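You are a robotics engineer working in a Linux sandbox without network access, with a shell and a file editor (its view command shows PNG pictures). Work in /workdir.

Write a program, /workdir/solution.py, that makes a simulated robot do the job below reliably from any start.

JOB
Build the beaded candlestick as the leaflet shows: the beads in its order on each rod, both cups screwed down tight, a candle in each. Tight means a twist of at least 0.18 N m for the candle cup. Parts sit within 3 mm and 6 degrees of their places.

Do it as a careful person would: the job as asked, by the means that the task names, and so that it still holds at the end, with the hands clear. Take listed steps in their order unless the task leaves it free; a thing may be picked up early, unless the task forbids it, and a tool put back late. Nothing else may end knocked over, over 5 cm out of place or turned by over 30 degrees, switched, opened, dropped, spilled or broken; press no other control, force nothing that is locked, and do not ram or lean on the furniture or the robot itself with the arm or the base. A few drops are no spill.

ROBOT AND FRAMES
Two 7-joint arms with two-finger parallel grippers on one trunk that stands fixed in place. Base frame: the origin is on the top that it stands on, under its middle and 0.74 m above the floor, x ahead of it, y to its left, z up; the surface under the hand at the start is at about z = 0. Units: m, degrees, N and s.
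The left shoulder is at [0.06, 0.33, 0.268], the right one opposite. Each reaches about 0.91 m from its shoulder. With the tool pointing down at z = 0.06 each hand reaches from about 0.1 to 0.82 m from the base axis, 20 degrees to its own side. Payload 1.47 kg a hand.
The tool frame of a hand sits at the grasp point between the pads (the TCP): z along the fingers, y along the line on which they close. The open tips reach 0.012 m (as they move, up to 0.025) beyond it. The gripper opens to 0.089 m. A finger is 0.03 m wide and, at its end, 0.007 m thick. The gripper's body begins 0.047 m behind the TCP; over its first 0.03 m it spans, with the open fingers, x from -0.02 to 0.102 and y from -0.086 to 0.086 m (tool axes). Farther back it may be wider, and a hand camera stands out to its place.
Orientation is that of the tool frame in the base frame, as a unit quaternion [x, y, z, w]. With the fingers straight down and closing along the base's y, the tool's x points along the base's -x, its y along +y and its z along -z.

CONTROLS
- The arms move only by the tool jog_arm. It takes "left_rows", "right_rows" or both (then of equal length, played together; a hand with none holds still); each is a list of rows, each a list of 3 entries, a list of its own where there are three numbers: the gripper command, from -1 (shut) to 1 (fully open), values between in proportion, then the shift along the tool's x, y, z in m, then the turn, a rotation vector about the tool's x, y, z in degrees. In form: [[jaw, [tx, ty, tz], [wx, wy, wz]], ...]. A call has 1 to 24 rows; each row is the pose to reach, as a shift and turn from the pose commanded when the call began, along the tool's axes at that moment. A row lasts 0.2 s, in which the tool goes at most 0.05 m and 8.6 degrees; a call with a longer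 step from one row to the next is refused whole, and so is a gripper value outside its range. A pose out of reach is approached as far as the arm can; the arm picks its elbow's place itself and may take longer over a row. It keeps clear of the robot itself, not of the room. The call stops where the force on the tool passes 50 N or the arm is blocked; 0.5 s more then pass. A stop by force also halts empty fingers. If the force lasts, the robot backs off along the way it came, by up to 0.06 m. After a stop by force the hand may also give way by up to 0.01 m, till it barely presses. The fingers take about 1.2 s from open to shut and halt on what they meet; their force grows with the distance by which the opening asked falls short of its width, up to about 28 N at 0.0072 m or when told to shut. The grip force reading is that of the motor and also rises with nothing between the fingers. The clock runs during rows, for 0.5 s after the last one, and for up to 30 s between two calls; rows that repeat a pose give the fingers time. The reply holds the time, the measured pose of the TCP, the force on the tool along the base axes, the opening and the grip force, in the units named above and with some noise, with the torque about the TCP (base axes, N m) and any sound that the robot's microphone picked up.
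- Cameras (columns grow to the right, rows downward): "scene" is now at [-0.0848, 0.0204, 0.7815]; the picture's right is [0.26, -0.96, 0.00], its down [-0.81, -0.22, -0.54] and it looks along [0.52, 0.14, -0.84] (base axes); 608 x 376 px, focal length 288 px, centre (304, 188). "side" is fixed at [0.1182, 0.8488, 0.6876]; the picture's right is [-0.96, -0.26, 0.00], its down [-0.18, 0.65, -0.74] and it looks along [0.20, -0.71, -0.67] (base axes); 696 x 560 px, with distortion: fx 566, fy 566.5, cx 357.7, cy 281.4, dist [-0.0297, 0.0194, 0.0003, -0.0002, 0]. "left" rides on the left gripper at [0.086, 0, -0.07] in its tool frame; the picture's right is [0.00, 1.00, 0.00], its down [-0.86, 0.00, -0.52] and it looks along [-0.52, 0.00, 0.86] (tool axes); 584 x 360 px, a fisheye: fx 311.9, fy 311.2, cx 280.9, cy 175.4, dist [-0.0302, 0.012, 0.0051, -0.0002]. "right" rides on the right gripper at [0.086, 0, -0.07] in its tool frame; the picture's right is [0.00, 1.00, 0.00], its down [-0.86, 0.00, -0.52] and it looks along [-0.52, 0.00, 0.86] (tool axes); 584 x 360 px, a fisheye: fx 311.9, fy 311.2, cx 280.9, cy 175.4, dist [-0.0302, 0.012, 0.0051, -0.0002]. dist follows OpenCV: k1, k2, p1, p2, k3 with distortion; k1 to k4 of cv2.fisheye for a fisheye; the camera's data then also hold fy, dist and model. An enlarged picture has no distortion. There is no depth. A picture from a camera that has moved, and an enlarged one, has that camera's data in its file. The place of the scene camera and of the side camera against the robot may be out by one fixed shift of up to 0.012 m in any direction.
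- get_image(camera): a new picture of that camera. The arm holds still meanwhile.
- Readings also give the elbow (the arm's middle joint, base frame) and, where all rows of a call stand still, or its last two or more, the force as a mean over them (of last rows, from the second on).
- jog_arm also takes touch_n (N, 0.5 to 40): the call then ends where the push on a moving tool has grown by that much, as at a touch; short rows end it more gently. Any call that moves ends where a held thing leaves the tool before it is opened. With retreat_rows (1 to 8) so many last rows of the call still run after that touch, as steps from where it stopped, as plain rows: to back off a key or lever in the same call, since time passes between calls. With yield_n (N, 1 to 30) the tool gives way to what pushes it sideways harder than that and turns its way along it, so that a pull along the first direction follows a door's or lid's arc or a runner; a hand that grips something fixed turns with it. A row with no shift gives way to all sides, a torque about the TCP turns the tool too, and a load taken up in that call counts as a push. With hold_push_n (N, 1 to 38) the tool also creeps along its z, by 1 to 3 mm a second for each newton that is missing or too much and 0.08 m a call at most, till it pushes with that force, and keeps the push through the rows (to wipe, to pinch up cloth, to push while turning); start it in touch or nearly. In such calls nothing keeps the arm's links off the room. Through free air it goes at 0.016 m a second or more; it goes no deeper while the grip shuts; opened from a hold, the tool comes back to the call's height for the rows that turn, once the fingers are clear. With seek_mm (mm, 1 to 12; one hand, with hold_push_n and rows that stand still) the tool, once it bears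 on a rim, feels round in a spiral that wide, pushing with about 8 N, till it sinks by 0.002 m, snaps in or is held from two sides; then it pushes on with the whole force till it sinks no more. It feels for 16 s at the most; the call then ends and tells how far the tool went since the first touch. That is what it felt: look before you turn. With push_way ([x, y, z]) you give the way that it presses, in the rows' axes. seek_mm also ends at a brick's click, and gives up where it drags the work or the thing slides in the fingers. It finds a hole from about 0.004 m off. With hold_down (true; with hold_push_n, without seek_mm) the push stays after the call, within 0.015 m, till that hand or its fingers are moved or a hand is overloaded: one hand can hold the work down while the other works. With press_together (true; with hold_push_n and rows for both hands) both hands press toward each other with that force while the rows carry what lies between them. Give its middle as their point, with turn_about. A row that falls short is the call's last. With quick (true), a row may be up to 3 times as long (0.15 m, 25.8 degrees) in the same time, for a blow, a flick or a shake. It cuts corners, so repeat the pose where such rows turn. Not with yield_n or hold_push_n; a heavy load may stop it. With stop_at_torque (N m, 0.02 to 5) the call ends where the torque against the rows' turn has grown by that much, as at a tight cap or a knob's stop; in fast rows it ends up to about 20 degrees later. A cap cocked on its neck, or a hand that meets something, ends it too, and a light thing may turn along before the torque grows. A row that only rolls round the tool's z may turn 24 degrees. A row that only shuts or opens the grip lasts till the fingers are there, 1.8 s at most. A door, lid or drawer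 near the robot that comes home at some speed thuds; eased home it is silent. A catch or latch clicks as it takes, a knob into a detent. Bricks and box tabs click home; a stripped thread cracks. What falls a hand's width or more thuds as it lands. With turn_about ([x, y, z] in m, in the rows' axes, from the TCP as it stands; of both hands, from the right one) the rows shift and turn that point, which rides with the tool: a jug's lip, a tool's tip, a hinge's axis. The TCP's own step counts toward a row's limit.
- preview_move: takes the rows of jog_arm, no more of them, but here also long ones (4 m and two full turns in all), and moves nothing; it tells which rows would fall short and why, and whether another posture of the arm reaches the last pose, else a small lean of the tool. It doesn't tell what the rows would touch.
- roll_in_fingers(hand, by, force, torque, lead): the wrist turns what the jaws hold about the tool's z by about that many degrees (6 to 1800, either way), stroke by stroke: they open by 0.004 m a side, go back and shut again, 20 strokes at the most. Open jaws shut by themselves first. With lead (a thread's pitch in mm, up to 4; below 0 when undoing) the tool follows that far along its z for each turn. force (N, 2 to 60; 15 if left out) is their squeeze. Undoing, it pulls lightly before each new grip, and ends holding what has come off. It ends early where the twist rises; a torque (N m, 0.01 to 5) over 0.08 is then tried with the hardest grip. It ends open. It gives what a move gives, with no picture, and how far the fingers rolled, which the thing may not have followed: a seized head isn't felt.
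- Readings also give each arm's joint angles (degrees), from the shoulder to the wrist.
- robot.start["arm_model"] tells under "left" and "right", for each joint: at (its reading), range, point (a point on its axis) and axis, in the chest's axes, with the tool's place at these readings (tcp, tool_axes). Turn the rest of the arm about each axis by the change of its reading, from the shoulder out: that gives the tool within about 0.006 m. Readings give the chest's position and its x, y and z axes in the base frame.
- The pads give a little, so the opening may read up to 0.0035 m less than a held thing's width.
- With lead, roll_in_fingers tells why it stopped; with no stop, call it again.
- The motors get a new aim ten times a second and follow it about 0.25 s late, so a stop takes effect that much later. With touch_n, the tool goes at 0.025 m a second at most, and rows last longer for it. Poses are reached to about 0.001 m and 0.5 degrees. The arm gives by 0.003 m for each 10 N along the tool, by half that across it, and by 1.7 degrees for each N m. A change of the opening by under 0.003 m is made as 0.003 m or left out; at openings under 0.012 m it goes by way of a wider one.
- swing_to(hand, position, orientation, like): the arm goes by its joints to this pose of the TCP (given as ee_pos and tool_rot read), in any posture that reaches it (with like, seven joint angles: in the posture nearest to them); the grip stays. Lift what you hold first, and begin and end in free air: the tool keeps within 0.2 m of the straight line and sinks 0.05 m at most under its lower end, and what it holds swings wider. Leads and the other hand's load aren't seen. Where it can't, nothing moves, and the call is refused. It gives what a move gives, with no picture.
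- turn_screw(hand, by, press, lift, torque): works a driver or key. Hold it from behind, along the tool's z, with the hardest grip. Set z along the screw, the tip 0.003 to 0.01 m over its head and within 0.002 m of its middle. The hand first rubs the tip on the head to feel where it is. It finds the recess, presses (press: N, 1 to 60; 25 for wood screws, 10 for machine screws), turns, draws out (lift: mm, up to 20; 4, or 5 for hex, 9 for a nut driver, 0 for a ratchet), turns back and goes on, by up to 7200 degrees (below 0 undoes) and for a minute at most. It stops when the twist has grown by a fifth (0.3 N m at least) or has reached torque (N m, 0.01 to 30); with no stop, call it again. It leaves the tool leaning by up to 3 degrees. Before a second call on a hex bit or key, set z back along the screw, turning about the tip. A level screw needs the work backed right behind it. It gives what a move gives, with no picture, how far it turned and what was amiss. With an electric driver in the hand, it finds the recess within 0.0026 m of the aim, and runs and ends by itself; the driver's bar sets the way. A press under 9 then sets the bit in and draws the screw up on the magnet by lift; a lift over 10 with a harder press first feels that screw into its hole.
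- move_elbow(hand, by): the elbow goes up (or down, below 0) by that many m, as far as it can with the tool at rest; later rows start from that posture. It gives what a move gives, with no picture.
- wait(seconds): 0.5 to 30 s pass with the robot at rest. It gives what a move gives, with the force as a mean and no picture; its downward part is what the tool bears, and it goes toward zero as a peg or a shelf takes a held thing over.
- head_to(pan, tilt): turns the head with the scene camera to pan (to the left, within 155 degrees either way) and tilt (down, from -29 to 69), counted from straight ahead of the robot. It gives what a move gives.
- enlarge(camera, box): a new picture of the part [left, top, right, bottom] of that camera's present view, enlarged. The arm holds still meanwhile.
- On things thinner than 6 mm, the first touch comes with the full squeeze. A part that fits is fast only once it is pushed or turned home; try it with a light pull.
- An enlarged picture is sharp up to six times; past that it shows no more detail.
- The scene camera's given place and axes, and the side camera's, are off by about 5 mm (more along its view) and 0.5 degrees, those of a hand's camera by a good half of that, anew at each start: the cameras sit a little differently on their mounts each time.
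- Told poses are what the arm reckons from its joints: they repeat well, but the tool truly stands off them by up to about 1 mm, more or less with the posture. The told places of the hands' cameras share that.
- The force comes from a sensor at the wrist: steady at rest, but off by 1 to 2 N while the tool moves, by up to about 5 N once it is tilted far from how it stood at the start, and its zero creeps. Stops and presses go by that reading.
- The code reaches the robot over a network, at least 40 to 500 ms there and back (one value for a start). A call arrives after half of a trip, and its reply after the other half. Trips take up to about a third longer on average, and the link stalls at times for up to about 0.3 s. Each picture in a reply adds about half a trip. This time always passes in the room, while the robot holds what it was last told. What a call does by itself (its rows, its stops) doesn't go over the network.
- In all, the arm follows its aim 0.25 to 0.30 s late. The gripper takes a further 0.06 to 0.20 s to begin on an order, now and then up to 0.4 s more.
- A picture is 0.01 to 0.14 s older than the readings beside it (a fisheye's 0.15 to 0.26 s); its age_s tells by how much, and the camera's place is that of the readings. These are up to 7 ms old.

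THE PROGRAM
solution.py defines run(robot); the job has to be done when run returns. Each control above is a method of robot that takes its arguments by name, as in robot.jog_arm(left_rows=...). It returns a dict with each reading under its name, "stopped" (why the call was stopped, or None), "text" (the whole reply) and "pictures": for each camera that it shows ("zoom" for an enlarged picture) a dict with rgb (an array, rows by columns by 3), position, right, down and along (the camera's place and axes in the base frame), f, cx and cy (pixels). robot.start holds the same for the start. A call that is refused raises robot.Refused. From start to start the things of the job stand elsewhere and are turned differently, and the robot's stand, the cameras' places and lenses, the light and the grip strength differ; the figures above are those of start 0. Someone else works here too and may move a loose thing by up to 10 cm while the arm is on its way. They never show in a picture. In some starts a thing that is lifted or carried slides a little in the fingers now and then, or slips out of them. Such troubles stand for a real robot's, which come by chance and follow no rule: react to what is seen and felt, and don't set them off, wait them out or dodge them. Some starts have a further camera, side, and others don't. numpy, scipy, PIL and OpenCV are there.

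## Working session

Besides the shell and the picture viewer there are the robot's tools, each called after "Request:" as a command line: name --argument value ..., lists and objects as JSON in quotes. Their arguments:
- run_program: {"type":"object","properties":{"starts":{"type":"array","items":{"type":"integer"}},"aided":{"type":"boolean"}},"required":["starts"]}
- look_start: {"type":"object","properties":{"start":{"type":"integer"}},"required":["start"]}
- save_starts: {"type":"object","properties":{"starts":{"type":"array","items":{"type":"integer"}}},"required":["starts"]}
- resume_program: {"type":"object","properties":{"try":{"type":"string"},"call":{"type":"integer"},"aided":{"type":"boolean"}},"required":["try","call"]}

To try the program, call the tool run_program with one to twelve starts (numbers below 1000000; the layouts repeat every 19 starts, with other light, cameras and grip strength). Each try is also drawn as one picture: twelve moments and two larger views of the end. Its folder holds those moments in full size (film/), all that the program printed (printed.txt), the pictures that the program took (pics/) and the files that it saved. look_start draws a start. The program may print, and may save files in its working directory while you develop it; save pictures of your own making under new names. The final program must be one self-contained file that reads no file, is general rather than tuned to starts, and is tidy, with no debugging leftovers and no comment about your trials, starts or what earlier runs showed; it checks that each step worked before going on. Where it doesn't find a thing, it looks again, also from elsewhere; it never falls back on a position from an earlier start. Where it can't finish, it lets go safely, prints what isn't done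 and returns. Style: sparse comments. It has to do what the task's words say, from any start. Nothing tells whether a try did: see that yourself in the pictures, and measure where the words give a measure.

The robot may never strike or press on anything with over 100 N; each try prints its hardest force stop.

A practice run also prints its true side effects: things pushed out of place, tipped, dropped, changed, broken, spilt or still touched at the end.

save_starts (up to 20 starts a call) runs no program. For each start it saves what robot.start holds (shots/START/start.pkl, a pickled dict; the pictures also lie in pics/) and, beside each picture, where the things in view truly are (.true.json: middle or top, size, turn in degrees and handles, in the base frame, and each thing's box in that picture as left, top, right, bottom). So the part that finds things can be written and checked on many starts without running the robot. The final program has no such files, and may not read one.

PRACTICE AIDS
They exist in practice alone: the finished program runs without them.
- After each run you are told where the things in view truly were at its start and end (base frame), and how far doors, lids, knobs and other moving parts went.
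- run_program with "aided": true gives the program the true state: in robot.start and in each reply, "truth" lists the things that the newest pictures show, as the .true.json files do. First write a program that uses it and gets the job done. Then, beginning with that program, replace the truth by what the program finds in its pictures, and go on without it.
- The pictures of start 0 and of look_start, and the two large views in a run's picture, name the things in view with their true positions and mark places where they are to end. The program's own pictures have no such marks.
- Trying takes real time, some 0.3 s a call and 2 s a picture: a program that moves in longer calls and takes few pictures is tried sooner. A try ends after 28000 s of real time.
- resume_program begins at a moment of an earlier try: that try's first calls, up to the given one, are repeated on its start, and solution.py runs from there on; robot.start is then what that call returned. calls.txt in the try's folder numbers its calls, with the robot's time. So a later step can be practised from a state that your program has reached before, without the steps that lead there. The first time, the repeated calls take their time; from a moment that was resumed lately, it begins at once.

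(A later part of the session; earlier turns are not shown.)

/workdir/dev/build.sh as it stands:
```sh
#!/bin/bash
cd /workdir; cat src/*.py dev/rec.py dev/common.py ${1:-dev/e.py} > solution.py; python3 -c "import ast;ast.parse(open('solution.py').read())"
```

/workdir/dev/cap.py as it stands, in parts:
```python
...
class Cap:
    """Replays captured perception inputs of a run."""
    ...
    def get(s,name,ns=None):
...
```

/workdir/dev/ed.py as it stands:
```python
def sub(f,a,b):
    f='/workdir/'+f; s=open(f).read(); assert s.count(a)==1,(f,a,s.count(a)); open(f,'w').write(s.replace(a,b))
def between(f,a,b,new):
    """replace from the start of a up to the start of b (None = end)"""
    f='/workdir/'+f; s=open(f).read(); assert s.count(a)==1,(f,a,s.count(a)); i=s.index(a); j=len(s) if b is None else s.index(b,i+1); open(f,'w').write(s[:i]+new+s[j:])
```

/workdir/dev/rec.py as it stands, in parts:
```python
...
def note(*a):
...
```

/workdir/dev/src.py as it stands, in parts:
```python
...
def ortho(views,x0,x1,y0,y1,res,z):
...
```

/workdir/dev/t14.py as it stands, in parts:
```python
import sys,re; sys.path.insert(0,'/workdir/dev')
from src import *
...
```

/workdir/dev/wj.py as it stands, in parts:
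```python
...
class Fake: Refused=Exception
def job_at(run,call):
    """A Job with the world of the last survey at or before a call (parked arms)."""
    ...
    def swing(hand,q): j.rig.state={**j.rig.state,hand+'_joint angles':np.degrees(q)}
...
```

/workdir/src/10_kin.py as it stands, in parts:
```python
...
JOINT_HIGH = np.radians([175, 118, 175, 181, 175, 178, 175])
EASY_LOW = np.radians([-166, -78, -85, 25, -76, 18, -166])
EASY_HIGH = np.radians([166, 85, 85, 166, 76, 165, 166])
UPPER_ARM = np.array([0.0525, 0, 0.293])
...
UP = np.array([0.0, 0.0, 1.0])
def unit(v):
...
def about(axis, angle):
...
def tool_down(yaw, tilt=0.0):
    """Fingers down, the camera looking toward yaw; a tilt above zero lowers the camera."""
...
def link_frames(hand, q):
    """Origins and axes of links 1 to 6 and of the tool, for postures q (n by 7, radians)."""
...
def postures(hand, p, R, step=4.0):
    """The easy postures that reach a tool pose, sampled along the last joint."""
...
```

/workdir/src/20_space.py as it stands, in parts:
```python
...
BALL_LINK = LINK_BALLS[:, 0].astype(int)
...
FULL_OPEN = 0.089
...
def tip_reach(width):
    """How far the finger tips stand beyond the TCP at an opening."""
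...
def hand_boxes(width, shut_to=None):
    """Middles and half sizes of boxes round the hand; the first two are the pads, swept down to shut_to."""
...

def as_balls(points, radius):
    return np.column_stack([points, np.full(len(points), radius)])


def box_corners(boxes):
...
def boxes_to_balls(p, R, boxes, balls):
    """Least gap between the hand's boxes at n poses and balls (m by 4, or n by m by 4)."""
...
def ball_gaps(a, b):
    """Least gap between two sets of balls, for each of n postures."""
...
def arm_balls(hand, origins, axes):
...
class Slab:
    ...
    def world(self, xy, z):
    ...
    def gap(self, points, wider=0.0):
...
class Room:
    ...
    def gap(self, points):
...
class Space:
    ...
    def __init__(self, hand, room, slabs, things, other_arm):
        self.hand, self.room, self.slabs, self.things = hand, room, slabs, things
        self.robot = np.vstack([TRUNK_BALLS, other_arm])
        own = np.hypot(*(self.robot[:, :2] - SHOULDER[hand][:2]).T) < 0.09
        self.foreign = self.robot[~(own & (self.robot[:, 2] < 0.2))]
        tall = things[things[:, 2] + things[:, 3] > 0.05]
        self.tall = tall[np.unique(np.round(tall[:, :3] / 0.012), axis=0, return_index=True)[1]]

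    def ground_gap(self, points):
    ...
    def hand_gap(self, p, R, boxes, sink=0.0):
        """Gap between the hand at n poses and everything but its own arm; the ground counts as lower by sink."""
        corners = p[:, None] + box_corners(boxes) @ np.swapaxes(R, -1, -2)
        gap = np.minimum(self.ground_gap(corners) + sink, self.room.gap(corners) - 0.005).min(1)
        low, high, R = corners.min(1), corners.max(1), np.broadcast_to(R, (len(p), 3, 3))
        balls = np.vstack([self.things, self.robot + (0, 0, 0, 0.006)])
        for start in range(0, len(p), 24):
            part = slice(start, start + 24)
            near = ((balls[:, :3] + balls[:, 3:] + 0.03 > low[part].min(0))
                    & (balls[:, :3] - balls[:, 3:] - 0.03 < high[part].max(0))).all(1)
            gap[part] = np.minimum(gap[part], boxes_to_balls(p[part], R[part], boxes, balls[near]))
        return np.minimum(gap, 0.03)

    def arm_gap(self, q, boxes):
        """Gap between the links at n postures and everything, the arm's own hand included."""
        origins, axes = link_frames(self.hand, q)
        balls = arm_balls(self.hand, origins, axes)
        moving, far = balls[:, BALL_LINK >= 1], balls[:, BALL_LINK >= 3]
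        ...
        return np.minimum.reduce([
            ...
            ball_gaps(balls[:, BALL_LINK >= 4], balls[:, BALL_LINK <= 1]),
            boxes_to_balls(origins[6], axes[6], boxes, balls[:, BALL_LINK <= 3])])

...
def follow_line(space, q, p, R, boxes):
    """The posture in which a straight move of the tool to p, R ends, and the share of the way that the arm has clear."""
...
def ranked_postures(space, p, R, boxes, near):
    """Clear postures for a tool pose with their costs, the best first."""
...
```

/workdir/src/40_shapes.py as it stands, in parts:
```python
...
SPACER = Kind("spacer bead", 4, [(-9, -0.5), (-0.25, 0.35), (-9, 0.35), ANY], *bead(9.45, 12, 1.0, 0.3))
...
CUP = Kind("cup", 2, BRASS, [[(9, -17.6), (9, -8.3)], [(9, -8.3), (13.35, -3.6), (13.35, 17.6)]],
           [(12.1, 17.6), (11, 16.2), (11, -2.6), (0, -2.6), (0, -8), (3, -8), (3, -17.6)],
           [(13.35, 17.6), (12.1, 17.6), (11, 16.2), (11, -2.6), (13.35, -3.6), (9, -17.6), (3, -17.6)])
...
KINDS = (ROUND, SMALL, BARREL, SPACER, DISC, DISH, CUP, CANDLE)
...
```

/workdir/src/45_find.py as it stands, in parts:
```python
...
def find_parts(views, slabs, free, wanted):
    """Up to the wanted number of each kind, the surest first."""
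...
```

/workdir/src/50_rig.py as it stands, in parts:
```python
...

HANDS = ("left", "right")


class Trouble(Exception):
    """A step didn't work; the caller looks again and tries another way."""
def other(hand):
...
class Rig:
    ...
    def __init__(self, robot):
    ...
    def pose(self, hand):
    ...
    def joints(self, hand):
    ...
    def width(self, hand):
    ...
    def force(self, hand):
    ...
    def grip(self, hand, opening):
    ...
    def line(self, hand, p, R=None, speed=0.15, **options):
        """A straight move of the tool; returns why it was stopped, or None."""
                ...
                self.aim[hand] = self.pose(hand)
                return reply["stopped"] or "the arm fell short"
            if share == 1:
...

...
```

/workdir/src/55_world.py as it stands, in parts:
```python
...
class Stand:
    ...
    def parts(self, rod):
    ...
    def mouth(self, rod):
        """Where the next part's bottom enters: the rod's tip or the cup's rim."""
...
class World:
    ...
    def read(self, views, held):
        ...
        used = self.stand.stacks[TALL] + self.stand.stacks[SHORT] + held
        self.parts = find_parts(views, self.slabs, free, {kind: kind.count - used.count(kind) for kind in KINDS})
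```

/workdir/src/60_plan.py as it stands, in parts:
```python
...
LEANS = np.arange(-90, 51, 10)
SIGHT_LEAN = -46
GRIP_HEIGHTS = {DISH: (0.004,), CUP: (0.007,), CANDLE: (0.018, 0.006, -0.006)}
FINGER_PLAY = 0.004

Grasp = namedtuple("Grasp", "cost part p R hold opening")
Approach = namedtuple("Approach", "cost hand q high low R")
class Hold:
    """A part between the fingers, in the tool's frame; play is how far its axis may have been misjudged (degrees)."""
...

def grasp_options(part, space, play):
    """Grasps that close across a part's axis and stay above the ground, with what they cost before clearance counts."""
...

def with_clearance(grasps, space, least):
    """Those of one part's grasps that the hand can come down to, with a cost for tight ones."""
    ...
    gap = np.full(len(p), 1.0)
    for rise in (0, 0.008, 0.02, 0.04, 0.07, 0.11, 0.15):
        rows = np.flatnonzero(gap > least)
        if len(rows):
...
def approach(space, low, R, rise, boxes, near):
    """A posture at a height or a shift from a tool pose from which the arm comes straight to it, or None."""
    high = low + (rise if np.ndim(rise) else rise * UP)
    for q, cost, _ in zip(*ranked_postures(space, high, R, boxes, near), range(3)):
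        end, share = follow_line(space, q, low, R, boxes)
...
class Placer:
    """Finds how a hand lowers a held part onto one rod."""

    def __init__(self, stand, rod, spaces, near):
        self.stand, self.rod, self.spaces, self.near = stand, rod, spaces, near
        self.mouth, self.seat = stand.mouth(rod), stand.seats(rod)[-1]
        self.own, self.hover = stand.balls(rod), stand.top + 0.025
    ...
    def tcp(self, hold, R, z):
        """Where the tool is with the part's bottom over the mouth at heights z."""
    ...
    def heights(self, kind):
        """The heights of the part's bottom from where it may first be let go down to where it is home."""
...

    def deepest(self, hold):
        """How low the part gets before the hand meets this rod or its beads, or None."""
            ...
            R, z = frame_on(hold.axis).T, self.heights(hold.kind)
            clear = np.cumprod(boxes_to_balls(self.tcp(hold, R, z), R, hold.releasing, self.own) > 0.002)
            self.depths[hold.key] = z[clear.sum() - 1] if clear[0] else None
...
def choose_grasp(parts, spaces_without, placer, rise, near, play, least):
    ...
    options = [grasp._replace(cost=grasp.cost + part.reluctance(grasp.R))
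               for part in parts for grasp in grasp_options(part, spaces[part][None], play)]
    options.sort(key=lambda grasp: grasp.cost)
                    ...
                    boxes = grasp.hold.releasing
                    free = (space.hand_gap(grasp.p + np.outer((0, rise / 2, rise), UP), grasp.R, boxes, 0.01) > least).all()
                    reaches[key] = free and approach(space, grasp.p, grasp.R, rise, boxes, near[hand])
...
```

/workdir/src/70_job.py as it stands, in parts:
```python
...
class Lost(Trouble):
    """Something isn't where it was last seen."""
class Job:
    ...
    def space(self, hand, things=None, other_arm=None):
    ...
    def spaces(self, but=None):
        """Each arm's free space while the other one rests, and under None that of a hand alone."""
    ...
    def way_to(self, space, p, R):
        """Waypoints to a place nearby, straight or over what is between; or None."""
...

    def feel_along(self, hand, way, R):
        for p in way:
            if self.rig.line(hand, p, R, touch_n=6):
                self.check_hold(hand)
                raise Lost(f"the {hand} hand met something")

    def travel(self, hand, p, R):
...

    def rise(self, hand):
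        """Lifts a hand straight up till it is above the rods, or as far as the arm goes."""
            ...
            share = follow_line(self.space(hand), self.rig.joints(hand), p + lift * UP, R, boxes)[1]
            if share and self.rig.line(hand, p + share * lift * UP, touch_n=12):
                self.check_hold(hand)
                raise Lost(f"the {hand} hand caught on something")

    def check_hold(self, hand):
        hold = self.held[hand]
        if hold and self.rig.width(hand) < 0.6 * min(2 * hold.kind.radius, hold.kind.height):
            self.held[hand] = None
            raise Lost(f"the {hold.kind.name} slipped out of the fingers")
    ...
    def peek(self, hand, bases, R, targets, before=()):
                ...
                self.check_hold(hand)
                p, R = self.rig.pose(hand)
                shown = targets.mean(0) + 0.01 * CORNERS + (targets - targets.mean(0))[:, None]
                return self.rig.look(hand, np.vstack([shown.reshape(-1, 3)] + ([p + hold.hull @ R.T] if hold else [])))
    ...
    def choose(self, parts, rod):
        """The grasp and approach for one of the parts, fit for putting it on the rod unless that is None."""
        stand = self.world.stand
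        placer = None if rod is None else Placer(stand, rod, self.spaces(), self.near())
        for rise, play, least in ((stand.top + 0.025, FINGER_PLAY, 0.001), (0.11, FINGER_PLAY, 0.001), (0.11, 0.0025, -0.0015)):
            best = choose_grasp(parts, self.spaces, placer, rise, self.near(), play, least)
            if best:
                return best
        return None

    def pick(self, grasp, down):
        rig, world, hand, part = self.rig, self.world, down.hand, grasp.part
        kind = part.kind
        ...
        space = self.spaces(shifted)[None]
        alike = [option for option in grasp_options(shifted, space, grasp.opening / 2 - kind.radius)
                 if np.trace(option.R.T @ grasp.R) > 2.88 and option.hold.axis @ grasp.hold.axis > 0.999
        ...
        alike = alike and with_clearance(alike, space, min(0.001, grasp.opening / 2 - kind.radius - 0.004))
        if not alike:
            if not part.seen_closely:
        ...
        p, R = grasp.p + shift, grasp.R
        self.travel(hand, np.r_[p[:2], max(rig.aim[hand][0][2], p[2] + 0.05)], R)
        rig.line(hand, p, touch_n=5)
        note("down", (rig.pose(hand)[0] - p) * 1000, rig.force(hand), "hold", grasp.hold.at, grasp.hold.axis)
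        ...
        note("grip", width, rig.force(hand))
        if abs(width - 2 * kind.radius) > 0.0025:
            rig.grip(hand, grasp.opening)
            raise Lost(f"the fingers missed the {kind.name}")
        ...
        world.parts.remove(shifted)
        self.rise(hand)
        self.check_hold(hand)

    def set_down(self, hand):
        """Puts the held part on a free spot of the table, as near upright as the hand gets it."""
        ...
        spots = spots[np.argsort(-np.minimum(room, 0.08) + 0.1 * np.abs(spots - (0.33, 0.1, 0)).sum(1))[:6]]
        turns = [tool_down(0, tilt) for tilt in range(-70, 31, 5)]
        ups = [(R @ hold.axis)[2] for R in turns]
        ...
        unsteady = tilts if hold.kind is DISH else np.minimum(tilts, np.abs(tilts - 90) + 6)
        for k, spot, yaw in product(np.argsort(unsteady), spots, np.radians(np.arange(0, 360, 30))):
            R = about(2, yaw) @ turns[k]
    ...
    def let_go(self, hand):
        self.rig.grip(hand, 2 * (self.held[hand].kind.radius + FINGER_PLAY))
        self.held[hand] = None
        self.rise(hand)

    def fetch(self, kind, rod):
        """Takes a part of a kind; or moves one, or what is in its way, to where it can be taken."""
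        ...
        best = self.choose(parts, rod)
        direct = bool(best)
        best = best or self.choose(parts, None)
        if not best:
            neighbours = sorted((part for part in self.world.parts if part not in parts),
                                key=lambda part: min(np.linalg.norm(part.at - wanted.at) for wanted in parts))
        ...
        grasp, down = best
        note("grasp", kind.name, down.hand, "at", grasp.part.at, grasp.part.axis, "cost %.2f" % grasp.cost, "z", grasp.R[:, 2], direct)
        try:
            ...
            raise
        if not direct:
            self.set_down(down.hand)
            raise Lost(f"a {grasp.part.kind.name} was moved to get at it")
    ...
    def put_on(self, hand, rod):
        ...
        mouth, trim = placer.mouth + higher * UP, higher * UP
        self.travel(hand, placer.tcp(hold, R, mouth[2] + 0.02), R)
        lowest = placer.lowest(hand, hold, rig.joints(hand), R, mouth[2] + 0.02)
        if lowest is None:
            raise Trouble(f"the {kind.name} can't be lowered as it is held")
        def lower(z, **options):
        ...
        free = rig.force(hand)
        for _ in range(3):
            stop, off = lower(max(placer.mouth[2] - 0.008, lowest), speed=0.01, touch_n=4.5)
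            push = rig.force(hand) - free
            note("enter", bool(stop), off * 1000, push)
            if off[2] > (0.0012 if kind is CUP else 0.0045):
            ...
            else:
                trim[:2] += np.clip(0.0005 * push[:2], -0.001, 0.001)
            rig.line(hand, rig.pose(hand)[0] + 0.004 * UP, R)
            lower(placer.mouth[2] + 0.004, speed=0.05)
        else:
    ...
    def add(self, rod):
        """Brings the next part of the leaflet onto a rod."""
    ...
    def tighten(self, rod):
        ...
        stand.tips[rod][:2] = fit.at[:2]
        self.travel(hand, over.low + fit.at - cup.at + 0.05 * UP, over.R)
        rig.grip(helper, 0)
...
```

```bash
cd /workdir && cat > /tmp/p2.py <<'EOF'
import sys; sys.path.insert(0,'/workdir/dev')
from ed import *
sub('src/10_kin.py','EASY_LOW = np.radians([-166, -78,','EASY_LOW = np.radians([-166, -66,')
sub('src/20_space.py','''def as_balls(points, radius):''','''# The robot's own guard halts a move by where the fully open hand would be, with a margin.
OPEN_HAND = hand_boxes(FULL_OPEN)
GUARDED_POSTS = np.array([(0.06, y, z, 0.076 if z == 0.05 else 0.068) for y in (0.33, -0.33)
                          for z in (0, 0.025, 0.05, 0.08, 0.1, 0.12, 0.14, 0.16, 0.18)])


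def as_balls(points, radius):''')
sub('src/20_space.py','''        own = np.hypot(*(self.robot''','''        self.guarded = np.vstack([GUARDED_POSTS, other_arm + (0, 0, 0, 0.012)])
        own = np.hypot(*(self.robot''')
between('src/20_space.py','''        balls = np.vstack([self.things, self.robot + (0, 0, 0, 0.006)])''','''        return np.minimum(gap, 0.03)''','''        pairs = (boxes, np.vstack([self.things, self.robot + (0, 0, 0, 0.006)])), (OPEN_HAND, self.guarded)
        for start, (shape, balls) in product(range(0, len(p), 24), pairs):
            part, reach = slice(start, start + 24), balls[:, 3:] + 0.03
            near = ((balls[:, :3] + reach > low[part].min(0)) & (balls[:, :3] - reach < high[part].max(0))).all(1)
            gap[part] = np.minimum(gap[part], boxes_to_balls(p[part], R[part], shape, balls[near]))
''')
sub('src/20_space.py','''            boxes_to_balls(origins[6], axes[6], boxes, balls[:, BALL_LINK <= 3])])''','''            boxes_to_balls(origins[6], axes[6], boxes, balls[:, BALL_LINK <= 3]),
            boxes_to_balls(origins[6], axes[6], OPEN_HAND, balls[:, BALL_LINK <= 3]) - 0.01])''')

# grasps
sub('src/60_plan.py','Grasp = namedtuple("Grasp", "cost part p R hold opening")','Grasp = namedtuple("Grasp", "cost part p R hold opening rough")')
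sub('src/60_plan.py','CANDLE: (0.018, 0.006, -0.006)}','CANDLE: (0.018, 0.006, -0.006, -0.018)}')
between('src/60_plan.py','def grasp_options(part, space, play):','def with_clearance','''def grasp_options(part, space, play, rough):
    """Grasps that stay above the ground, with what they cost before clearance counts. They close across the part's axis
    and come from its top; rough ones only serve to move it, and need do neither."""
    kind, any_way = part.kind, rough and part.kind.is_bead
    opening = 2 * ((kind.size if any_way else kind.radius) + play)
    corners, tip = box_corners(hand_boxes(opening, 2 * kind.radius)), tip_reach(2 * kind.radius)
    spots = np.array(list(product(GRIP_HEIGHTS.get(kind, (0,)), (-0.011, -0.008, -0.004, 0, 0.004, 0.008, 0.011),
                                  (0.016, 0.012, 0.009, 0.007, 0.0055, 0.0045))))
    margin = np.minimum(0.0147 - np.abs(spots[:, 1]), spots[:, 2] - 0.001)
    spot_cost = 1.6 * (np.maximum(0.009 - margin, 0) / 0.0055) ** 2 + 4 * np.abs(spots[:, 1]) - 10 * spots[:, 2]
    spot_cost += 60 * np.maximum(-0.006 - spots[:, 0], 0)
    options = []
    for way, lean in product((1, -1) if kind.is_bead != rough else (1,), LEANS):
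        up = UP if any_way else way * part.axis
        side = unit(np.cross(UP, up) + (1e-6, 0, 0))
        R = np.stack([side, np.cross(up, side), up], 1) @ about(2, np.radians(np.arange(0, 360, 15))) @ tool_down(0, lean)
        axis = tool_down(0, lean)[2] * (1 if kind.is_bead else way)
        middles = np.column_stack([spots[:, 1], 0 * margin, tip - spots[:, 2]]) - spots[:, :1] * axis
        for R in R[(R[:, 2, 2] < -0.3) & (np.abs(R[:, 2, 1]) < 0.55)]:
            p, lowest = part.at - middles @ R.T, corners[np.argsort(corners @ R[2])[:24]] @ R.T
            clear = (space.ground_gap(p[:, None] + lowest).min(1) > 0.0002).reshape(-1, 6)
            cost = spot_cost + 0.8 * abs(math.sin(math.radians(lean - SIGHT_LEAN))) + 1.5 * abs(R[2, 1])
            cost = cost + abs(math.sin(2 * math.asin(0.99 * part.axis @ R[:, 1]))) + 0.5 * (way < 0 and rough)
            for i in (6 * np.arange(len(clear)) + clear.argmax(1))[clear.any(1)]:
                hold = Hold(kind, middles[i], part.axis @ R if any_way else axis)
                options.append(Grasp(cost[i], part, p[i], R, hold, opening, rough))
    return options


''')
sub('src/60_plan.py','for grasp in grasp_options(part, spaces[part][None], play)]','for grasp in grasp_options(part, spaces[part][None], play, not placer)]')
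sub('src/60_plan.py','''    def __init__(self, stand, rod, spaces, near):
        self.stand, self.rod, self.spaces, self.near = stand, rod, spaces, near
''','''    def __init__(self, stand, rod, spaces, near, margin=0.0005):
        self.stand, self.rod, self.spaces, self.near, self.margin = stand, rod, spaces, near, margin
''')
sub('src/60_plan.py','hold.releasing, self.own) > 0.002)','hold.releasing, self.own) > self.least(hold.kind, z))')
sub('src/60_plan.py','''    def deepest(self, hold):''','''    def least(self, kind, z):
        """The gap to keep; only the way in, which can't be spared, may be tighter."""
        return np.where(z < self.heights(kind)[0] - 1e-6, 0.002, self.margin)

    def deepest(self, hold):''')
sub('src/70_job.py','Placer(stand, rod, self.spaces(), self.near())\n        for rise','Placer(stand, rod, self.spaces(), self.near(), 0.002)\n        for rise')

# pick
between('src/70_job.py','''        alike = [option for option in grasp_options(''','''        if not alike:''','''        play = grasp.opening / 2 - (kind.size if grasp.rough and kind.is_bead else kind.radius)
        alike = [option for option in grasp_options(shifted, space, play, grasp.rough)
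                 if np.trace(option.R.T @ grasp.R) > 2.88 and (grasp.rough or option.hold.axis @ grasp.hold.axis > 0.999
                                                               and abs((option.hold.at - grasp.hold.at) @ grasp.hold.axis) < 0.008)]
        alike = alike and with_clearance(alike, space, min(0.001, play - FINGER_PLAY))
''')
sub('src/70_job.py','''        self.travel(hand, np.r_[p[:2], max(rig.aim[hand][0][2], p[2] + 0.05)], R)
''','''        self.travel(down, [np.r_[p[:2], max(rig.aim[hand][0][2], p[2] + 0.05)], p + 0.1 * UP], R)
''')
sub('src/70_job.py','''        if abs(width - 2 * kind.radius) > 0.0025:
''','''        least, most = (min(kind.height, 2 * kind.radius), 2 * kind.size) if grasp.rough and kind.is_bead else (2 * kind.radius,) * 2
        if not least - 0.0025 < width < most + 0.0025:
''')
between('src/70_job.py','    def feel_along(self, hand, way, R):','    def rise(self, hand):','''    def feel_along(self, hand, way, R, touch_n=6):
        for p in way:
            stop = self.rig.line(hand, p, R, touch_n=touch_n)
            self.check_hold(hand)
            if stop:
                raise (Trouble if stop == FELL_SHORT else Lost)(f"the {hand} hand was stopped: {stop}")

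    def travel(self, approach, places, R):
        """Takes a hand to the first of the places that it has a way to, if need be by its approach's posture."""
        hand = approach.hand
        for afresh in (False, True):
            if afresh:
                self.rise(hand)
                self.swing(hand, approach.q)
            for p in places:
                way = self.way_to(self.space(hand), p, R)
                if way:
                    return self.feel_along(hand, way, R)
        raise Trouble("no clear line for the hand")

''')
sub('src/70_job.py','''            if share and self.rig.line(hand, p + share * lift * UP, touch_n=12):
                self.check_hold(hand)
                raise Lost(f"the {hand} hand caught on something")
''','''            stop = share and self.rig.line(hand, p + share * lift * UP, touch_n=12)
            self.check_hold(hand)
            if stop and stop != FELL_SHORT:
                raise Lost(f"the {hand} hand caught on something")
''')
sub('src/70_job.py','''        self.world.parts.remove(shifted)''' if 0 else '''        self.rise(hand)
        self.check_hold(hand)

    def set_down''','''        self.rise(hand)

    def set_down''')
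sub('src/70_job.py','''        if hold and self.rig.width(hand) < 0.6 * min(2 * hold.kind.radius, hold.kind.height):
''','''        if hold and ("left the tool" in str(self.rig.state.get("stopped"))
                     or self.rig.width(hand) < 0.6 * min(2 * hold.kind.radius, hold.kind.height)):
''')
sub('src/70_job.py','''                self.check_hold(hand)
                p, R = self.rig.pose(hand)
                shown''','''                p, R = self.rig.pose(hand)
                shown''')
sub('src/50_rig.py','''return reply["stopped"] or "the arm fell short"''','''return reply["stopped"] or FELL_SHORT''')
sub('src/50_rig.py','''HANDS = ("left", "right")
''','''HANDS = ("left", "right")
FELL_SHORT = "the arm fell short"
''')
sub('src/70_job.py','''self.travel(hand, over.low + fit.at - cup.at + 0.05 * UP, over.R)''','''self.travel(over, [over.low + fit.at - cup.at + 0.05 * UP], over.R)''')
sub('src/70_job.py','''        self.rig.grip(hand, 2 * (self.held[hand].kind.radius + FINGER_PLAY))
''','''        self.rig.grip(hand, max(self.rig.width(hand), 2 * self.held[hand].kind.radius) + 2 * FINGER_PLAY)
''')
sub('src/70_job.py','for tilt in range(-70, 31, 5)]','for tilt in sorted(range(-70, 71, 5), key=abs)]')
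sub('src/70_job.py','product(np.argsort(unsteady), spots','product(np.argsort(unsteady.round(), kind="stable"), spots')

# neighbours
between('src/70_job.py','''        if not best:
            neighbours = sorted(''','''        if not best:
            raise Lost(f"no {kind.name} can be gripped")''','''        best = best or next(filter(None, (self.choose([part], None) for part in self.in_the_way(parts))), None)
''')
sub('src/70_job.py','''    def fetch(self, kind, rod):''','''    def in_the_way(self, wanted):
        """The fewest near neighbours without which one of the wanted parts could be taken, the last of them first."""
        everything = self.world.parts
        apart = {part: min(np.linalg.norm(part.at - other.at) for other in wanted) for part in everything if part not in wanted}
        near = [part for part in sorted(apart, key=apart.get) if apart[part] < 0.13][:5]
        try:
            for count in range(1, len(near) + 1):
                self.world.parts = [part for part in everything if part not in near[:count]]
                if self.choose(wanted, None):
                    return near[:count][::-1]
        finally:
            self.world.parts = everything
        return []

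    def fetch(self, kind, rod):''')
sub('src/55_world.py','''        self.parts = find_parts(views, self.slabs, free, {kind: kind.count - used.count(kind) for kind in KINDS})''','''        before, self.parts = self.parts, find_parts(views, self.slabs, free, {kind: kind.count - used.count(kind) for kind in KINDS})
        for part, old in product(self.parts, before):
            if np.linalg.norm(part.at - old.at) < 0.01:
                part.failed = old.failed''')

# entry
between('src/70_job.py','''        self.travel(hand, placer.tcp(hold, R, mouth[2] + 0.02), R)''','''        if lowest is None:''','''        self.travel(onto, placer.tcp(hold, R, mouth[2] + np.array([0.02, 0.03, 0.045])), R)
        lowest = placer.lowest(hand, hold, rig.joints(hand), R, (rig.aim[hand][0] + R @ hold.bottom)[2])
''')
between('src/70_job.py','''        for _ in range(3):
            stop, off = lower(max(placer.mouth[2] - 0.008''','''            push = rig.force(hand) - free
            note("enter"''','''        for force in (4.5, 4.5, 7) if kind is CUP else (7, 10, 13):
            stop, off = lower(max(placer.mouth[2] - 0.008, lowest), speed=0.01, touch_n=force)
''')
sub('src/70_job.py','''            else:
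                trim[:2] += np.clip(0.0005 * push[:2], -0.001, 0.001)
''','''            else:
                # Leaning on the mouth's chamfer tells which way its middle lies.
                lower(placer.mouth[2] - trim[2] + higher - off[2] - 0.003, speed=0.01)
                push = rig.force(hand) - free
                note("lean", push)
                trim[:2] += np.clip(0.0006 * push[:2], -0.001, 0.001)
''')
sub('src/70_job.py','placer.mouth[2] - trim[2] + higher - off[2] - 0.003','placer.mouth[2] - off[2] - 0.003')
sub('src/70_job.py','''            rig.line(hand, rig.pose(hand)[0] + 0.004 * UP, R)
''','''            rig.line(hand, rig.pose(hand)[0] + 0.005 * UP, R)
''')
EOF
python3 /tmp/p2.py && dev/build.sh && cat > /tmp/a.py <<'EOF'
import sys; sys.path.insert(0,'/workdir/dev')
from wj import *
def show(j,parts,rod):
    for r in (rod,None):
        t=time.time(); b=j.choose(parts,r)
        print(r,b and (b[1].hand,round(b[0].cost,2),b[0].part.at,b[0].R[:,2],b[0].R[:,1],np.degrees(b[1].q).round()),'%.0fs'%(time.time()-t))
j=job_at('021_start4',860); show(j,j.world.parts,0)
j=job_at('021_start5',700); show(j,[p for p in j.world.parts if p.kind is SPACER],0)
j=job_at('021_start5',62); show(j,[p for p in j.world.parts if p.kind is SPACER and 0.39<p.at[1]<.42],0)
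EOF
python3 /tmp/a.py
```

```text
0 None 0s
None ('left', np.float64(2.04), array([0.1619, 0.442 , 0.01  ]), array([-0.5115,  0.0386, -0.8584]), array([-0.0752, -0.9972,  0.    ]), array([-25., -48.,   0., 147., -15., 108., -30.])) 0s
0 None 0s
None None 0s
0 None 0s
None ('left', np.float64(3.92), array([0.1418, 0.4034, 0.0095]), array([-0.866,  0.   , -0.5  ]), array([0., 1., 0.]), array([  71.,  -49.,  -85.,  148.,  -31.,  111., -150.])) 0s
```

```bash
cd /workdir && cat > /tmp/a.py <<'EOF'
import sys; sys.path.insert(0,'/workdir/dev')
from wj import *
j=job_at('021_start5',700); part=[p for p in j.world.parts if p.kind is SPACER][0]; sp=j.spaces(part); print([(p.kind.name,p.at) for p in j.world.parts],[(b.middle,b.yaw) for b in j.world.boards])
o=grasp_options(part,sp[None],0.004,True); print(len(o)); o=with_clearance(o,sp[None],0.001); print(len(o))
seen=set()
for g in sorted(o,key=lambda g:g.cost):
    if g.R.tobytes() in seen: continue
    seen.add(g.R.tobytes()); out=[]
    for h in HANDS:
        free=sp[h].hand_gap(g.p+np.outer((0,.055,.11),UP),g.R,g.hold.releasing,0.01).min()
        q,c=ranked_postures(sp[h],g.p+0.11*UP,g.R,g.hold.releasing,j.near()[h]); out.append((round(float(free),3),len(postures(h,g.p+0.11*UP,g.R)),len(q),[round(float(follow_line(sp[h],x,g.p,g.R,g.hold.releasing)[1]),2) for x in q[:3]]))
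    print(round(g.cost,1),g.p,g.R[:,2].round(2),g.R[2,0].round(2),out)
EOF
python3 /tmp/a.py; python3 - <<'EOF'
import sys; sys.path.insert(0,'/workdir/dev')
from cap import *
c=Cap('021_start5')
for i,a,k in c.get('read'):
    cv2.imwrite('view/a.png',ortho(a[1],0.03,0.36,0.1,0.6,0.0006,0.01)); break
EOF
```

```text
[('candle', array([0.2996, 0.181 , 0.0375])), ('candle', array([ 0.3485, -0.2319,  0.0375])), ('dish', array([ 0.1566, -0.227 ,  0.014 ])), ('cup', array([ 0.3177, -0.0872,  0.0228])), ('cup', array([0.1762, 0.3559, 0.0237])), ('spacer bead', array([0.1421, 0.2775, 0.0097]))] [(array([ 0.2252, -0.1477]), -0.12818920324171568), (array([0.2442, 0.3803]), 0.0016382841660751173)]
102
0
```

View /workdir/view/a.png

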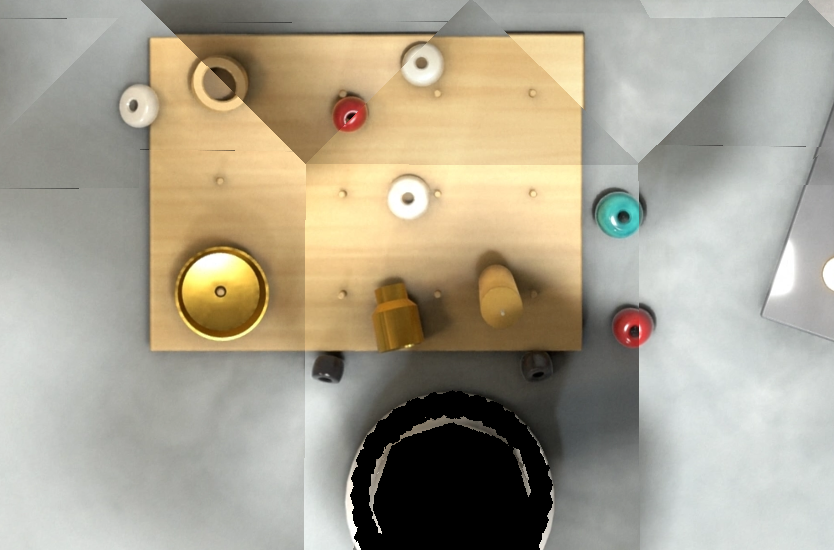

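```bash
cd /workdir && cat > /tmp/a.py <<'EOF'
import sys; sys.path.insert(0,'/workdir/dev')
from wj import *
j=job_at('021_start5',700); part=[p for p in j.world.parts if p.kind is SPACER][0]; sp=j.spaces(part); print(part.at,part.axis)
o=grasp_options(part,sp[None],0.004,True); seen=set()
for g in sorted(o,key=lambda g:(round(g.R[0,2],1),g.cost)):
    if g.R.tobytes() in seen: continue
    seen.add(g.R.tobytes()); P=g.p+np.outer((0,.008,.02,.04,.07,.11,.15),UP); B=hand_boxes(g.opening,0.019)
    if g.R[0,2]<0.1: print(round(g.cost,1),g.hold.at,g.R[:,2].round(2),g.R[2,0].round(2),(1000*boxes_to_balls(P,g.R,OPEN_HAND,GUARDED_POSTS)).round(),(1000*boxes_to_balls(P,g.R,B,sp[None].things)).min().round())
EOF
python3 /tmp/a.py
```

```text
[0.1421 0.2775 0.0097] [-0.972  -0.0345  0.2325]
1.7 [-0.011   0.      0.0161] [-0.87  0.   -0.5 ] 0.87 [-2. -4. -4.  0.  4.  4.  4.] 2.0
1.6 [-0.011   0.      0.0181] [-0.77  0.   -0.64] 0.77 [-5. -6. -7. -3.  1.  1.  1.] 3.0
2.1 [-0.011   0.      0.0161] [-0.84 -0.22 -0.5 ] 0.87 [-15. -16. -17. -12.  -9.  -9.  -9.] -1.0
2.2 [-0.011   0.      0.0161] [-0.84  0.22 -0.5 ] 0.87 [ 9.  8.  8. 12. 16. 16. 16.] -0.0
2.6 [-0.011   0.      0.0161] [-0.81  0.47 -0.34] 0.94 [25. 24. 24. 28. 32. 32. 32.] -14.0
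1.9 [-0.011   0.      0.0181] [-0.74 -0.2  -0.64] 0.77 [-17. -19. -19. -14. -11. -11. -11.] -1.0
2.1 [-0.011   0.      0.0181] [-0.74  0.2  -0.64] 0.77 [ 7.  6.  6.  8. 14. 14. 14.] -0.0
1.2 [-0.008   0.      0.0196] [-0.64  0.   -0.77] 0.64 [-14. -13. -14. -14.  -5.   1.   1.] -0.0
2.0 [-0.011   0.      0.0181] [-0.62 -0.17 -0.77] 0.64 [-20. -22. -23. -19. -15. -15. -15.] -1.0
2.1 [-0.011   0.      0.0181] [-0.62  0.17 -0.77] 0.64 [-16. -15. -16. -16.  -6.  10.  10.] -1.0
1.3 [-0.008   0.      0.0196] [-0.5   0.   -0.87] 0.5 [-30. -30. -30. -30. -23.  -3.  -3.] 0.0
1.9 [0.008  0.     0.0196] [-0.5   0.   -0.87] -0.5 [ -7. -10. -11.  -8.  -3.  -3.  -3.] 0.0
0.9 [-0.008   0.      0.0181] [-0.34  0.   -0.94] 0.34 [-36. -36. -36. -36. -35. -11.  -6.] 0.0
1.2 [0.008  0.     0.0181] [-0.34  0.   -0.94] -0.34 [ -9. -12. -14. -13.  -6.  -6.  -6.] 0.0
2.0 [-0.011   0.      0.0181] [-0.17  0.   -0.98] 0.17 [-36. -36. -36. -36. -36. -24. -11.] 3.0
2.2 [0.011  0.     0.0181] [-0.17  0.   -0.98] -0.17 [-17. -18. -19. -19. -18. -11. -11.] 3.0
2.1 [-0.011   0.      0.0161] [ 0.  0. -1.] 0.0 [-36. -36. -36. -36. -36. -34. -13.] 2.0
2.1 [0.011  0.     0.0161] [ 0.  0. -1.] 0.0 [-33. -33. -33. -33. -33. -23. -13.] 2.0
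```

```bash
cd /workdir && cat > /tmp/a.py <<'EOF'
import sys; sys.path.insert(0,'/workdir/dev')
from wj import *
j=job_at('021_start5',700); part=[p for p in j.world.parts if p.kind is SPACER][0]; sp=j.spaces(part)
o=grasp_options(part,sp[None],0.0025,True); print(len(o)); o=with_clearance(o,sp[None],-0.0015); print(len(o))
seen=set()
for g in sorted(o,key=lambda g:g.cost):
    if g.R.tobytes() in seen: continue
    seen.add(g.R.tobytes()); out=[]
    for h in HANDS:
        free=sp[h].hand_gap(g.p+np.outer((0,.055,.11),UP),g.R,g.hold.releasing,0.01).min()
        Q=postures(h,g.p+0.11*UP,g.R)
        q,c=ranked_postures(sp[h],g.p+0.11*UP,g.R,g.hold.releasing,j.near()[h]); out.append((round(float(free),3),len(Q),len(q),[round(float(follow_line(sp[h],x,g.p,g.R,g.hold.releasing)[1]),2) for x in q[:3]]))
        if len(q): print(np.degrees(q[:3]).round())
    print(round(g.cost,1),g.p,g.R[:,2].round(2),g.R[2,0].round(2),out)
EOF
python3 /tmp/a.py
```

```text
106
3
[[  81.  -37.  -62.  157.  -13.   94. -150.]
 [  86.  -44.  -67.  156.  -17.   96. -144.]
 [  90.  -51.  -71.  156.  -21.   98. -138.]]
[[  57.   40.   12.   86.   45.   71. -120.]
 [  44.   43.   30.   87.   33.   65. -114.]
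 [  35.   47.   43.   88.   22.   62. -108.]]
3.4 [0.1486 0.2757 0.0297] [-0.74  0.2  -0.64] 0.77 [(-0.0, 17, 7, [0.25, 0.25, 0.38]), (-0.037, 14, 9, [0.88, 0.88, 0.88])]
[[  86.  -31.  -79.  152.   -8.   94. -150.]
 [  89.  -38.  -82.  152.  -12.   95. -144.]
 [  90.  -46.  -84.  152.  -15.   97. -138.]]
[[  61.   58.    3.   59.   49.   97. -126.]
 [  50.   60.   25.   60.   32.   91. -120.]
 [  42.   64.   41.   61.   19.   87. -114.]]
3.6 [0.1559 0.2775 0.0269] [-0.87  0.   -0.5 ] 0.87 [(-0.001, 13, 5, [0.0, 0.0, 0.12]), (-0.005, 9, 5, [1.0, 1.0, 1.0])]
[[  99.  -34.  -81.  151.  -12.   97. -150.]
 [ 101.  -41.  -83.  151.  -16.   98. -144.]
 [ 102.  -49.  -85.  150.  -19.  101. -138.]]
[[  57.   44.    8.   83.   54.   78. -126.]
 [  42.   47.   29.   85.   40.   71. -120.]
 [  33.   52.   44.   86.   29.   66. -114.]]
3.6 [0.1502 0.2753 0.0273] [-0.84  0.22 -0.5 ] 0.87 [(-0.0, 12, 5, [0.0, 0.0, 0.25]), (-0.015, 12, 8, [0.62, 0.62, 0.62])]
```

```bash
cd /workdir && cat >> dev/wj.py <<'EOF'
def terms(self,q,boxes):
    origins, axes = link_frames(self.hand, q); balls = arm_balls(self.hand, origins, axes)
    moving, far = balls[:, BALL_LINK >= 1], balls[:, BALL_LINK >= 3]
    d=dict(room=(self.room.gap(moving[..., :3])-moving[...,3]).min(1)-.01,table=(moving[..., 2]-0.04-moving[..., 3]).min(1)-0.01,foreign=ball_gaps(moving, self.foreign) - 0.01,robot=ball_gaps(far, self.robot),tall=ball_gaps(far, self.tall) - 0.015,
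      fold=ball_gaps(balls[:, BALL_LINK >= 4], balls[:, BALL_LINK <= 1]),hand=boxes_to_balls(origins[6], axes[6], OPEN_HAND, balls[:, BALL_LINK <= 3]) - 0.01)
    return {k:round(1000*float(v[0])) for k,v in d.items() if v[0]<0.03}
class Free:
    def __init__(s,h): s.hand=h
    def arm_gap(s,q,b): return np.ones(len(q))
EOF
cat > /tmp/a.py <<'EOF'
import sys; sys.path.insert(0,'/workdir/dev')
from wj import *
j=job_at('021_start5',700); part=[p for p in j.world.parts if p.kind is SPACER][0]; sp=j.spaces(part)
o=grasp_options(part,sp[None],0.0025,True); o=with_clearance(o,sp[None],-0.0015)
for g in o:
    for h in ['left']:
        q,c=ranked_postures(sp[h],g.p+0.11*UP,g.R,g.hold.releasing,j.near()[h])
        for x in q[[0,-1]]:
            e,s=follow_line(Free(h),x,g.p,g.R,g.hold.releasing); print(np.degrees(x).round(),np.degrees(e).round(),s,terms(sp[h],e[None],0))
        Q=postures(h,g.p,g.R); print([(np.degrees(x).round().tolist(),terms(sp[h],x[None],0)) for x in Q[:4]])
EOF
python3 /tmp/a.py
```

```text
[  86.  -31.  -79.  152.   -8.   94. -150.] [  86.  -31.  -79.  152.   -8.   94. -150.] 0.0 {}
[  83.  -24.  -75.  152.   -4.   93. -156.] [  83.  -24.  -75.  152.   -4.   93. -156.] 0.0 {}
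[([71.0, 30.0, -54.0, 151.0, 29.0, 80.0, 162.0], {'room': 19}), ([77.0, 34.0, -59.0, 150.0, 33.0, 83.0, 158.0], {'room': 19}), ([81.0, 40.0, -62.0, 150.0, 36.0, 86.0, 154.0], {'room': 19}), ([85.0, 45.0, -65.0, 149.0, 40.0, 89.0, 150.0], {'room': 19})]
[  99.  -34.  -81.  151.  -12.   97. -150.] [  99.  -34.  -81.  151.  -12.   97. -150.] 0.0 {}
[  91.  -19.  -72.  152.   -5.   94. -162.] [  91.  -19.  -72.  152.   -5.   94. -162.] 0.0 {}
[([79.0, 28.0, -52.0, 151.0, 24.0, 78.0, 162.0], {'tall': 16}), ([85.0, 33.0, -57.0, 150.0, 28.0, 80.0, 158.0], {'tall': 16}), ([90.0, 37.0, -61.0, 150.0, 31.0, 83.0, 154.0], {'tall': 16}), ([94.0, 43.0, -64.0, 149.0, 35.0, 86.0, 150.0], {'tall': 16})]
[  81.  -37.  -62.  157.  -13.   94. -150.] [  84.  -32.  -67.  158.  -14.   87. -153.] 0.25 {'hand': 22}
[  96.  -66.  -76.  155.  -27.  104. -126.] [  98.  -64.  -85.  156.  -34.   98. -128.] 0.375 {'hand': 18}
[([103.0, 23.0, -75.0, 159.0, 27.0, 72.0, 162.0], {}), ([106.0, 29.0, -76.0, 158.0, 31.0, 74.0, 158.0], {}), ([108.0, 34.0, -77.0, 158.0, 35.0, 77.0, 154.0], {}), ([110.0, 40.0, -78.0, 157.0, 38.0, 80.0, 150.0], {})]
```

```bash
cd /workdir && cat > /tmp/p3.py <<'EOF'
import sys; sys.path.insert(0,'/workdir/dev')
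from ed import *
sub('src/10_kin.py','25, -76, 18, -166])','25, -76, 18, -170])')
sub('src/10_kin.py','166, 76, 165, 166])','166, 76, 165, 170])')
between('src/60_plan.py','''    for q, cost, _ in zip(*ranked_postures(space, high''','''    return None


class Placer''','''    tried = []
    for q, cost in zip(*ranked_postures(space, high, R, boxes, near)):
        if len(tried) < 6 and all(np.abs(q - before).max() > 0.25 for before in tried):
            tried.append(q)
            end, share = follow_line(space, q, low, R, boxes)
            if share == 1:
                return Approach(cost + 20 * max(0.02 - space.arm_gap(end[None], boxes)[0], 0), space.hand, q, high, low, R)
''')
sub('src/70_job.py','''        for rise, play, least in ((stand.top + 0.025, FINGER_PLAY, 0.001), (0.11, FINGER_PLAY, 0.001), (0.11, 0.0025, -0.0015)):
''','''        for rise, play, least in ((stand.top + 0.025, FINGER_PLAY, 0.001), (0.11, FINGER_PLAY, 0.001),
                                  (0.11, 0.0025, -0.0015), (0.06, 0.0025, -0.0015)):
''')
sub('src/60_plan.py','''    for rise in (0, 0.008, 0.02, 0.04, 0.07, 0.11, 0.15):
''','''    for rise in (0, 0.008, 0.02, 0.04, 0.06):
''')
sub('src/60_plan.py','np.outer((0, rise / 2, rise), UP), grasp.R','np.outer(np.linspace(0, rise, 6), UP), grasp.R')
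EOF
python3 /tmp/p3.py && cat > /tmp/a.py <<'EOF'
import sys; sys.path.insert(0,'/workdir/dev')
from wj import *
def show(j,parts,rod):
    for r in (rod,None):
        t=time.time(); b=j.choose(parts,r)
        print(r,b and (b[1].hand,round(b[0].cost,2),b[0].part.at,b[0].R[:,2],b[1].high-b[1].low,np.degrees(b[1].q).round()),'%.0fs'%(time.time()-t))
j=job_at('021_start5',700); show(j,[p for p in j.world.parts if p.kind is SPACER],0);  show(j,[p for p in j.world.parts if p.kind is CUP and p.at[1]>0],1)
j=job_at('021_start5',62); show(j,[p for p in j.world.parts if p.kind is SPACER and 0.39<p.at[1]<.42],0)
EOF
python3 /tmp/a.py
```

```text
0 None 0s
None ('right', np.float64(3.86), array([0.1421, 0.2775, 0.0097]), array([-0.866,  0.   , -0.5  ]), array([0.  , 0.  , 0.06]), array([  55.,   63.,   14.,   59.,   39.,   91., -126.])) 0s
1 None 0s
None ('left', np.float64(1.53), array([0.1762, 0.3559, 0.0237]), array([-0.6069, -0.2437, -0.7565]), array([0.   , 0.   , 0.197]), array([-25., -36.,   6., 148.,   4., 108.,  -0.])) 0s
0 None 0s
None ('left', np.float64(3.87), array([0.1418, 0.4034, 0.0095]), array([-0.8365, -0.2241, -0.5   ]), array([0.  , 0.  , 0.06]), array([ 66.,  56., -82., 150.,  27.,  94., 132.])) 0s
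```

```bash
cd /workdir && cat > /tmp/p4.py <<'EOF'
import sys; sys.path.insert(0,'/workdir/dev')
from ed import *
sub('src/70_job.py','''        direct = bool(best)
        best = best or self.choose(parts, None)
''','''        if not best or best[0].cost > 3:
            rough = self.choose(parts, None)
            best = rough if rough and (not best or rough[0].cost < best[0].cost - 1.5) else best
''')
sub('src/70_job.py','grasp.R[:, 2], direct)','grasp.R[:, 2], not grasp.rough)')
sub('src/70_job.py','        if not direct:\n','        if grasp.rough:\n')
EOF
python3 /tmp/p4.py && dev/build.sh && (timeout 500 python3 dev/t9.py 0 7 | cut -c1-900)
```

```text
0 13s  | spac l 1.9 t-0 f87 1s | spac l 1.9 t-0 f51 0s | roun l 0.7 t-60 f1 1s | barr r 0.5 t-30 f1 0s | disc l 1.9 t-0 f51 0s | disc l 1.9 t-0 f9 0s | barr l 0.5 t-30 f1 0s | smal l 0.8 t-0 f1 0s | disc l 1.9 t-0 f9 0s | roun l 0.7 t-60 f1 1s | roun r 0.7 t-10 f1 1s | spac l 1.9 t-0 f1 0s | smal l 0.8 t-0 f1 0s | dish l 0.7 t-40 f1 0s | spac l 2.0 t-0 f1 0s | cup r 0.2 t-50 f3 0s [r 0.7 0.8 2s] | dish l 1.2 t-10 f1 0s | cup l 3.5 t-90 f3 LOW 0s [l 0.5 0.7 3s] | cand l 0.2 t-50 f1 1s | cand r 0.2 t-50 f1 0s
7 13s  | spac l 1.9 t-0 f87 1s | spac r 1.9 t-0 f51 1s | roun l 0.7 t-30 f63 0s | barr l 0.5 t-30 f1 0s | disc l 0.9 t-50 f13 0s | disc l 1.9 t-0 f23 0s | barr l 0.6 t-40 f1 1s | smal l 1.0 t-0 f29 1s | disc l 1.9 t-0 f9 0s | roun l 0.7 t-60 f1 1s | roun l 1.1 t-80 f1 0s | spac r 2.1 t-0 f1 0s | smal l 1.9 t-60 f1 1s | dish l 1.2 t-10 f1 0s | spac NONE [(array([0.1897, 0.4193, 0.015 ]), array([0., 0., 1.]))] 1s | cup l 0.8 t-90 f3 0s [r 0.7 1.2 2s] | dish r 1.4 t-60 f1 0s | cup l 4.3 t-90 f3 LOW 0s [r 0.7 0.5 2s] | cand l 0.2 t-50 f1 0s | cand NONE [(array([0.0983, 0.0042, 0.0116]), array([-0.9996, -0.0038,  0.0282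]))] 0s
```

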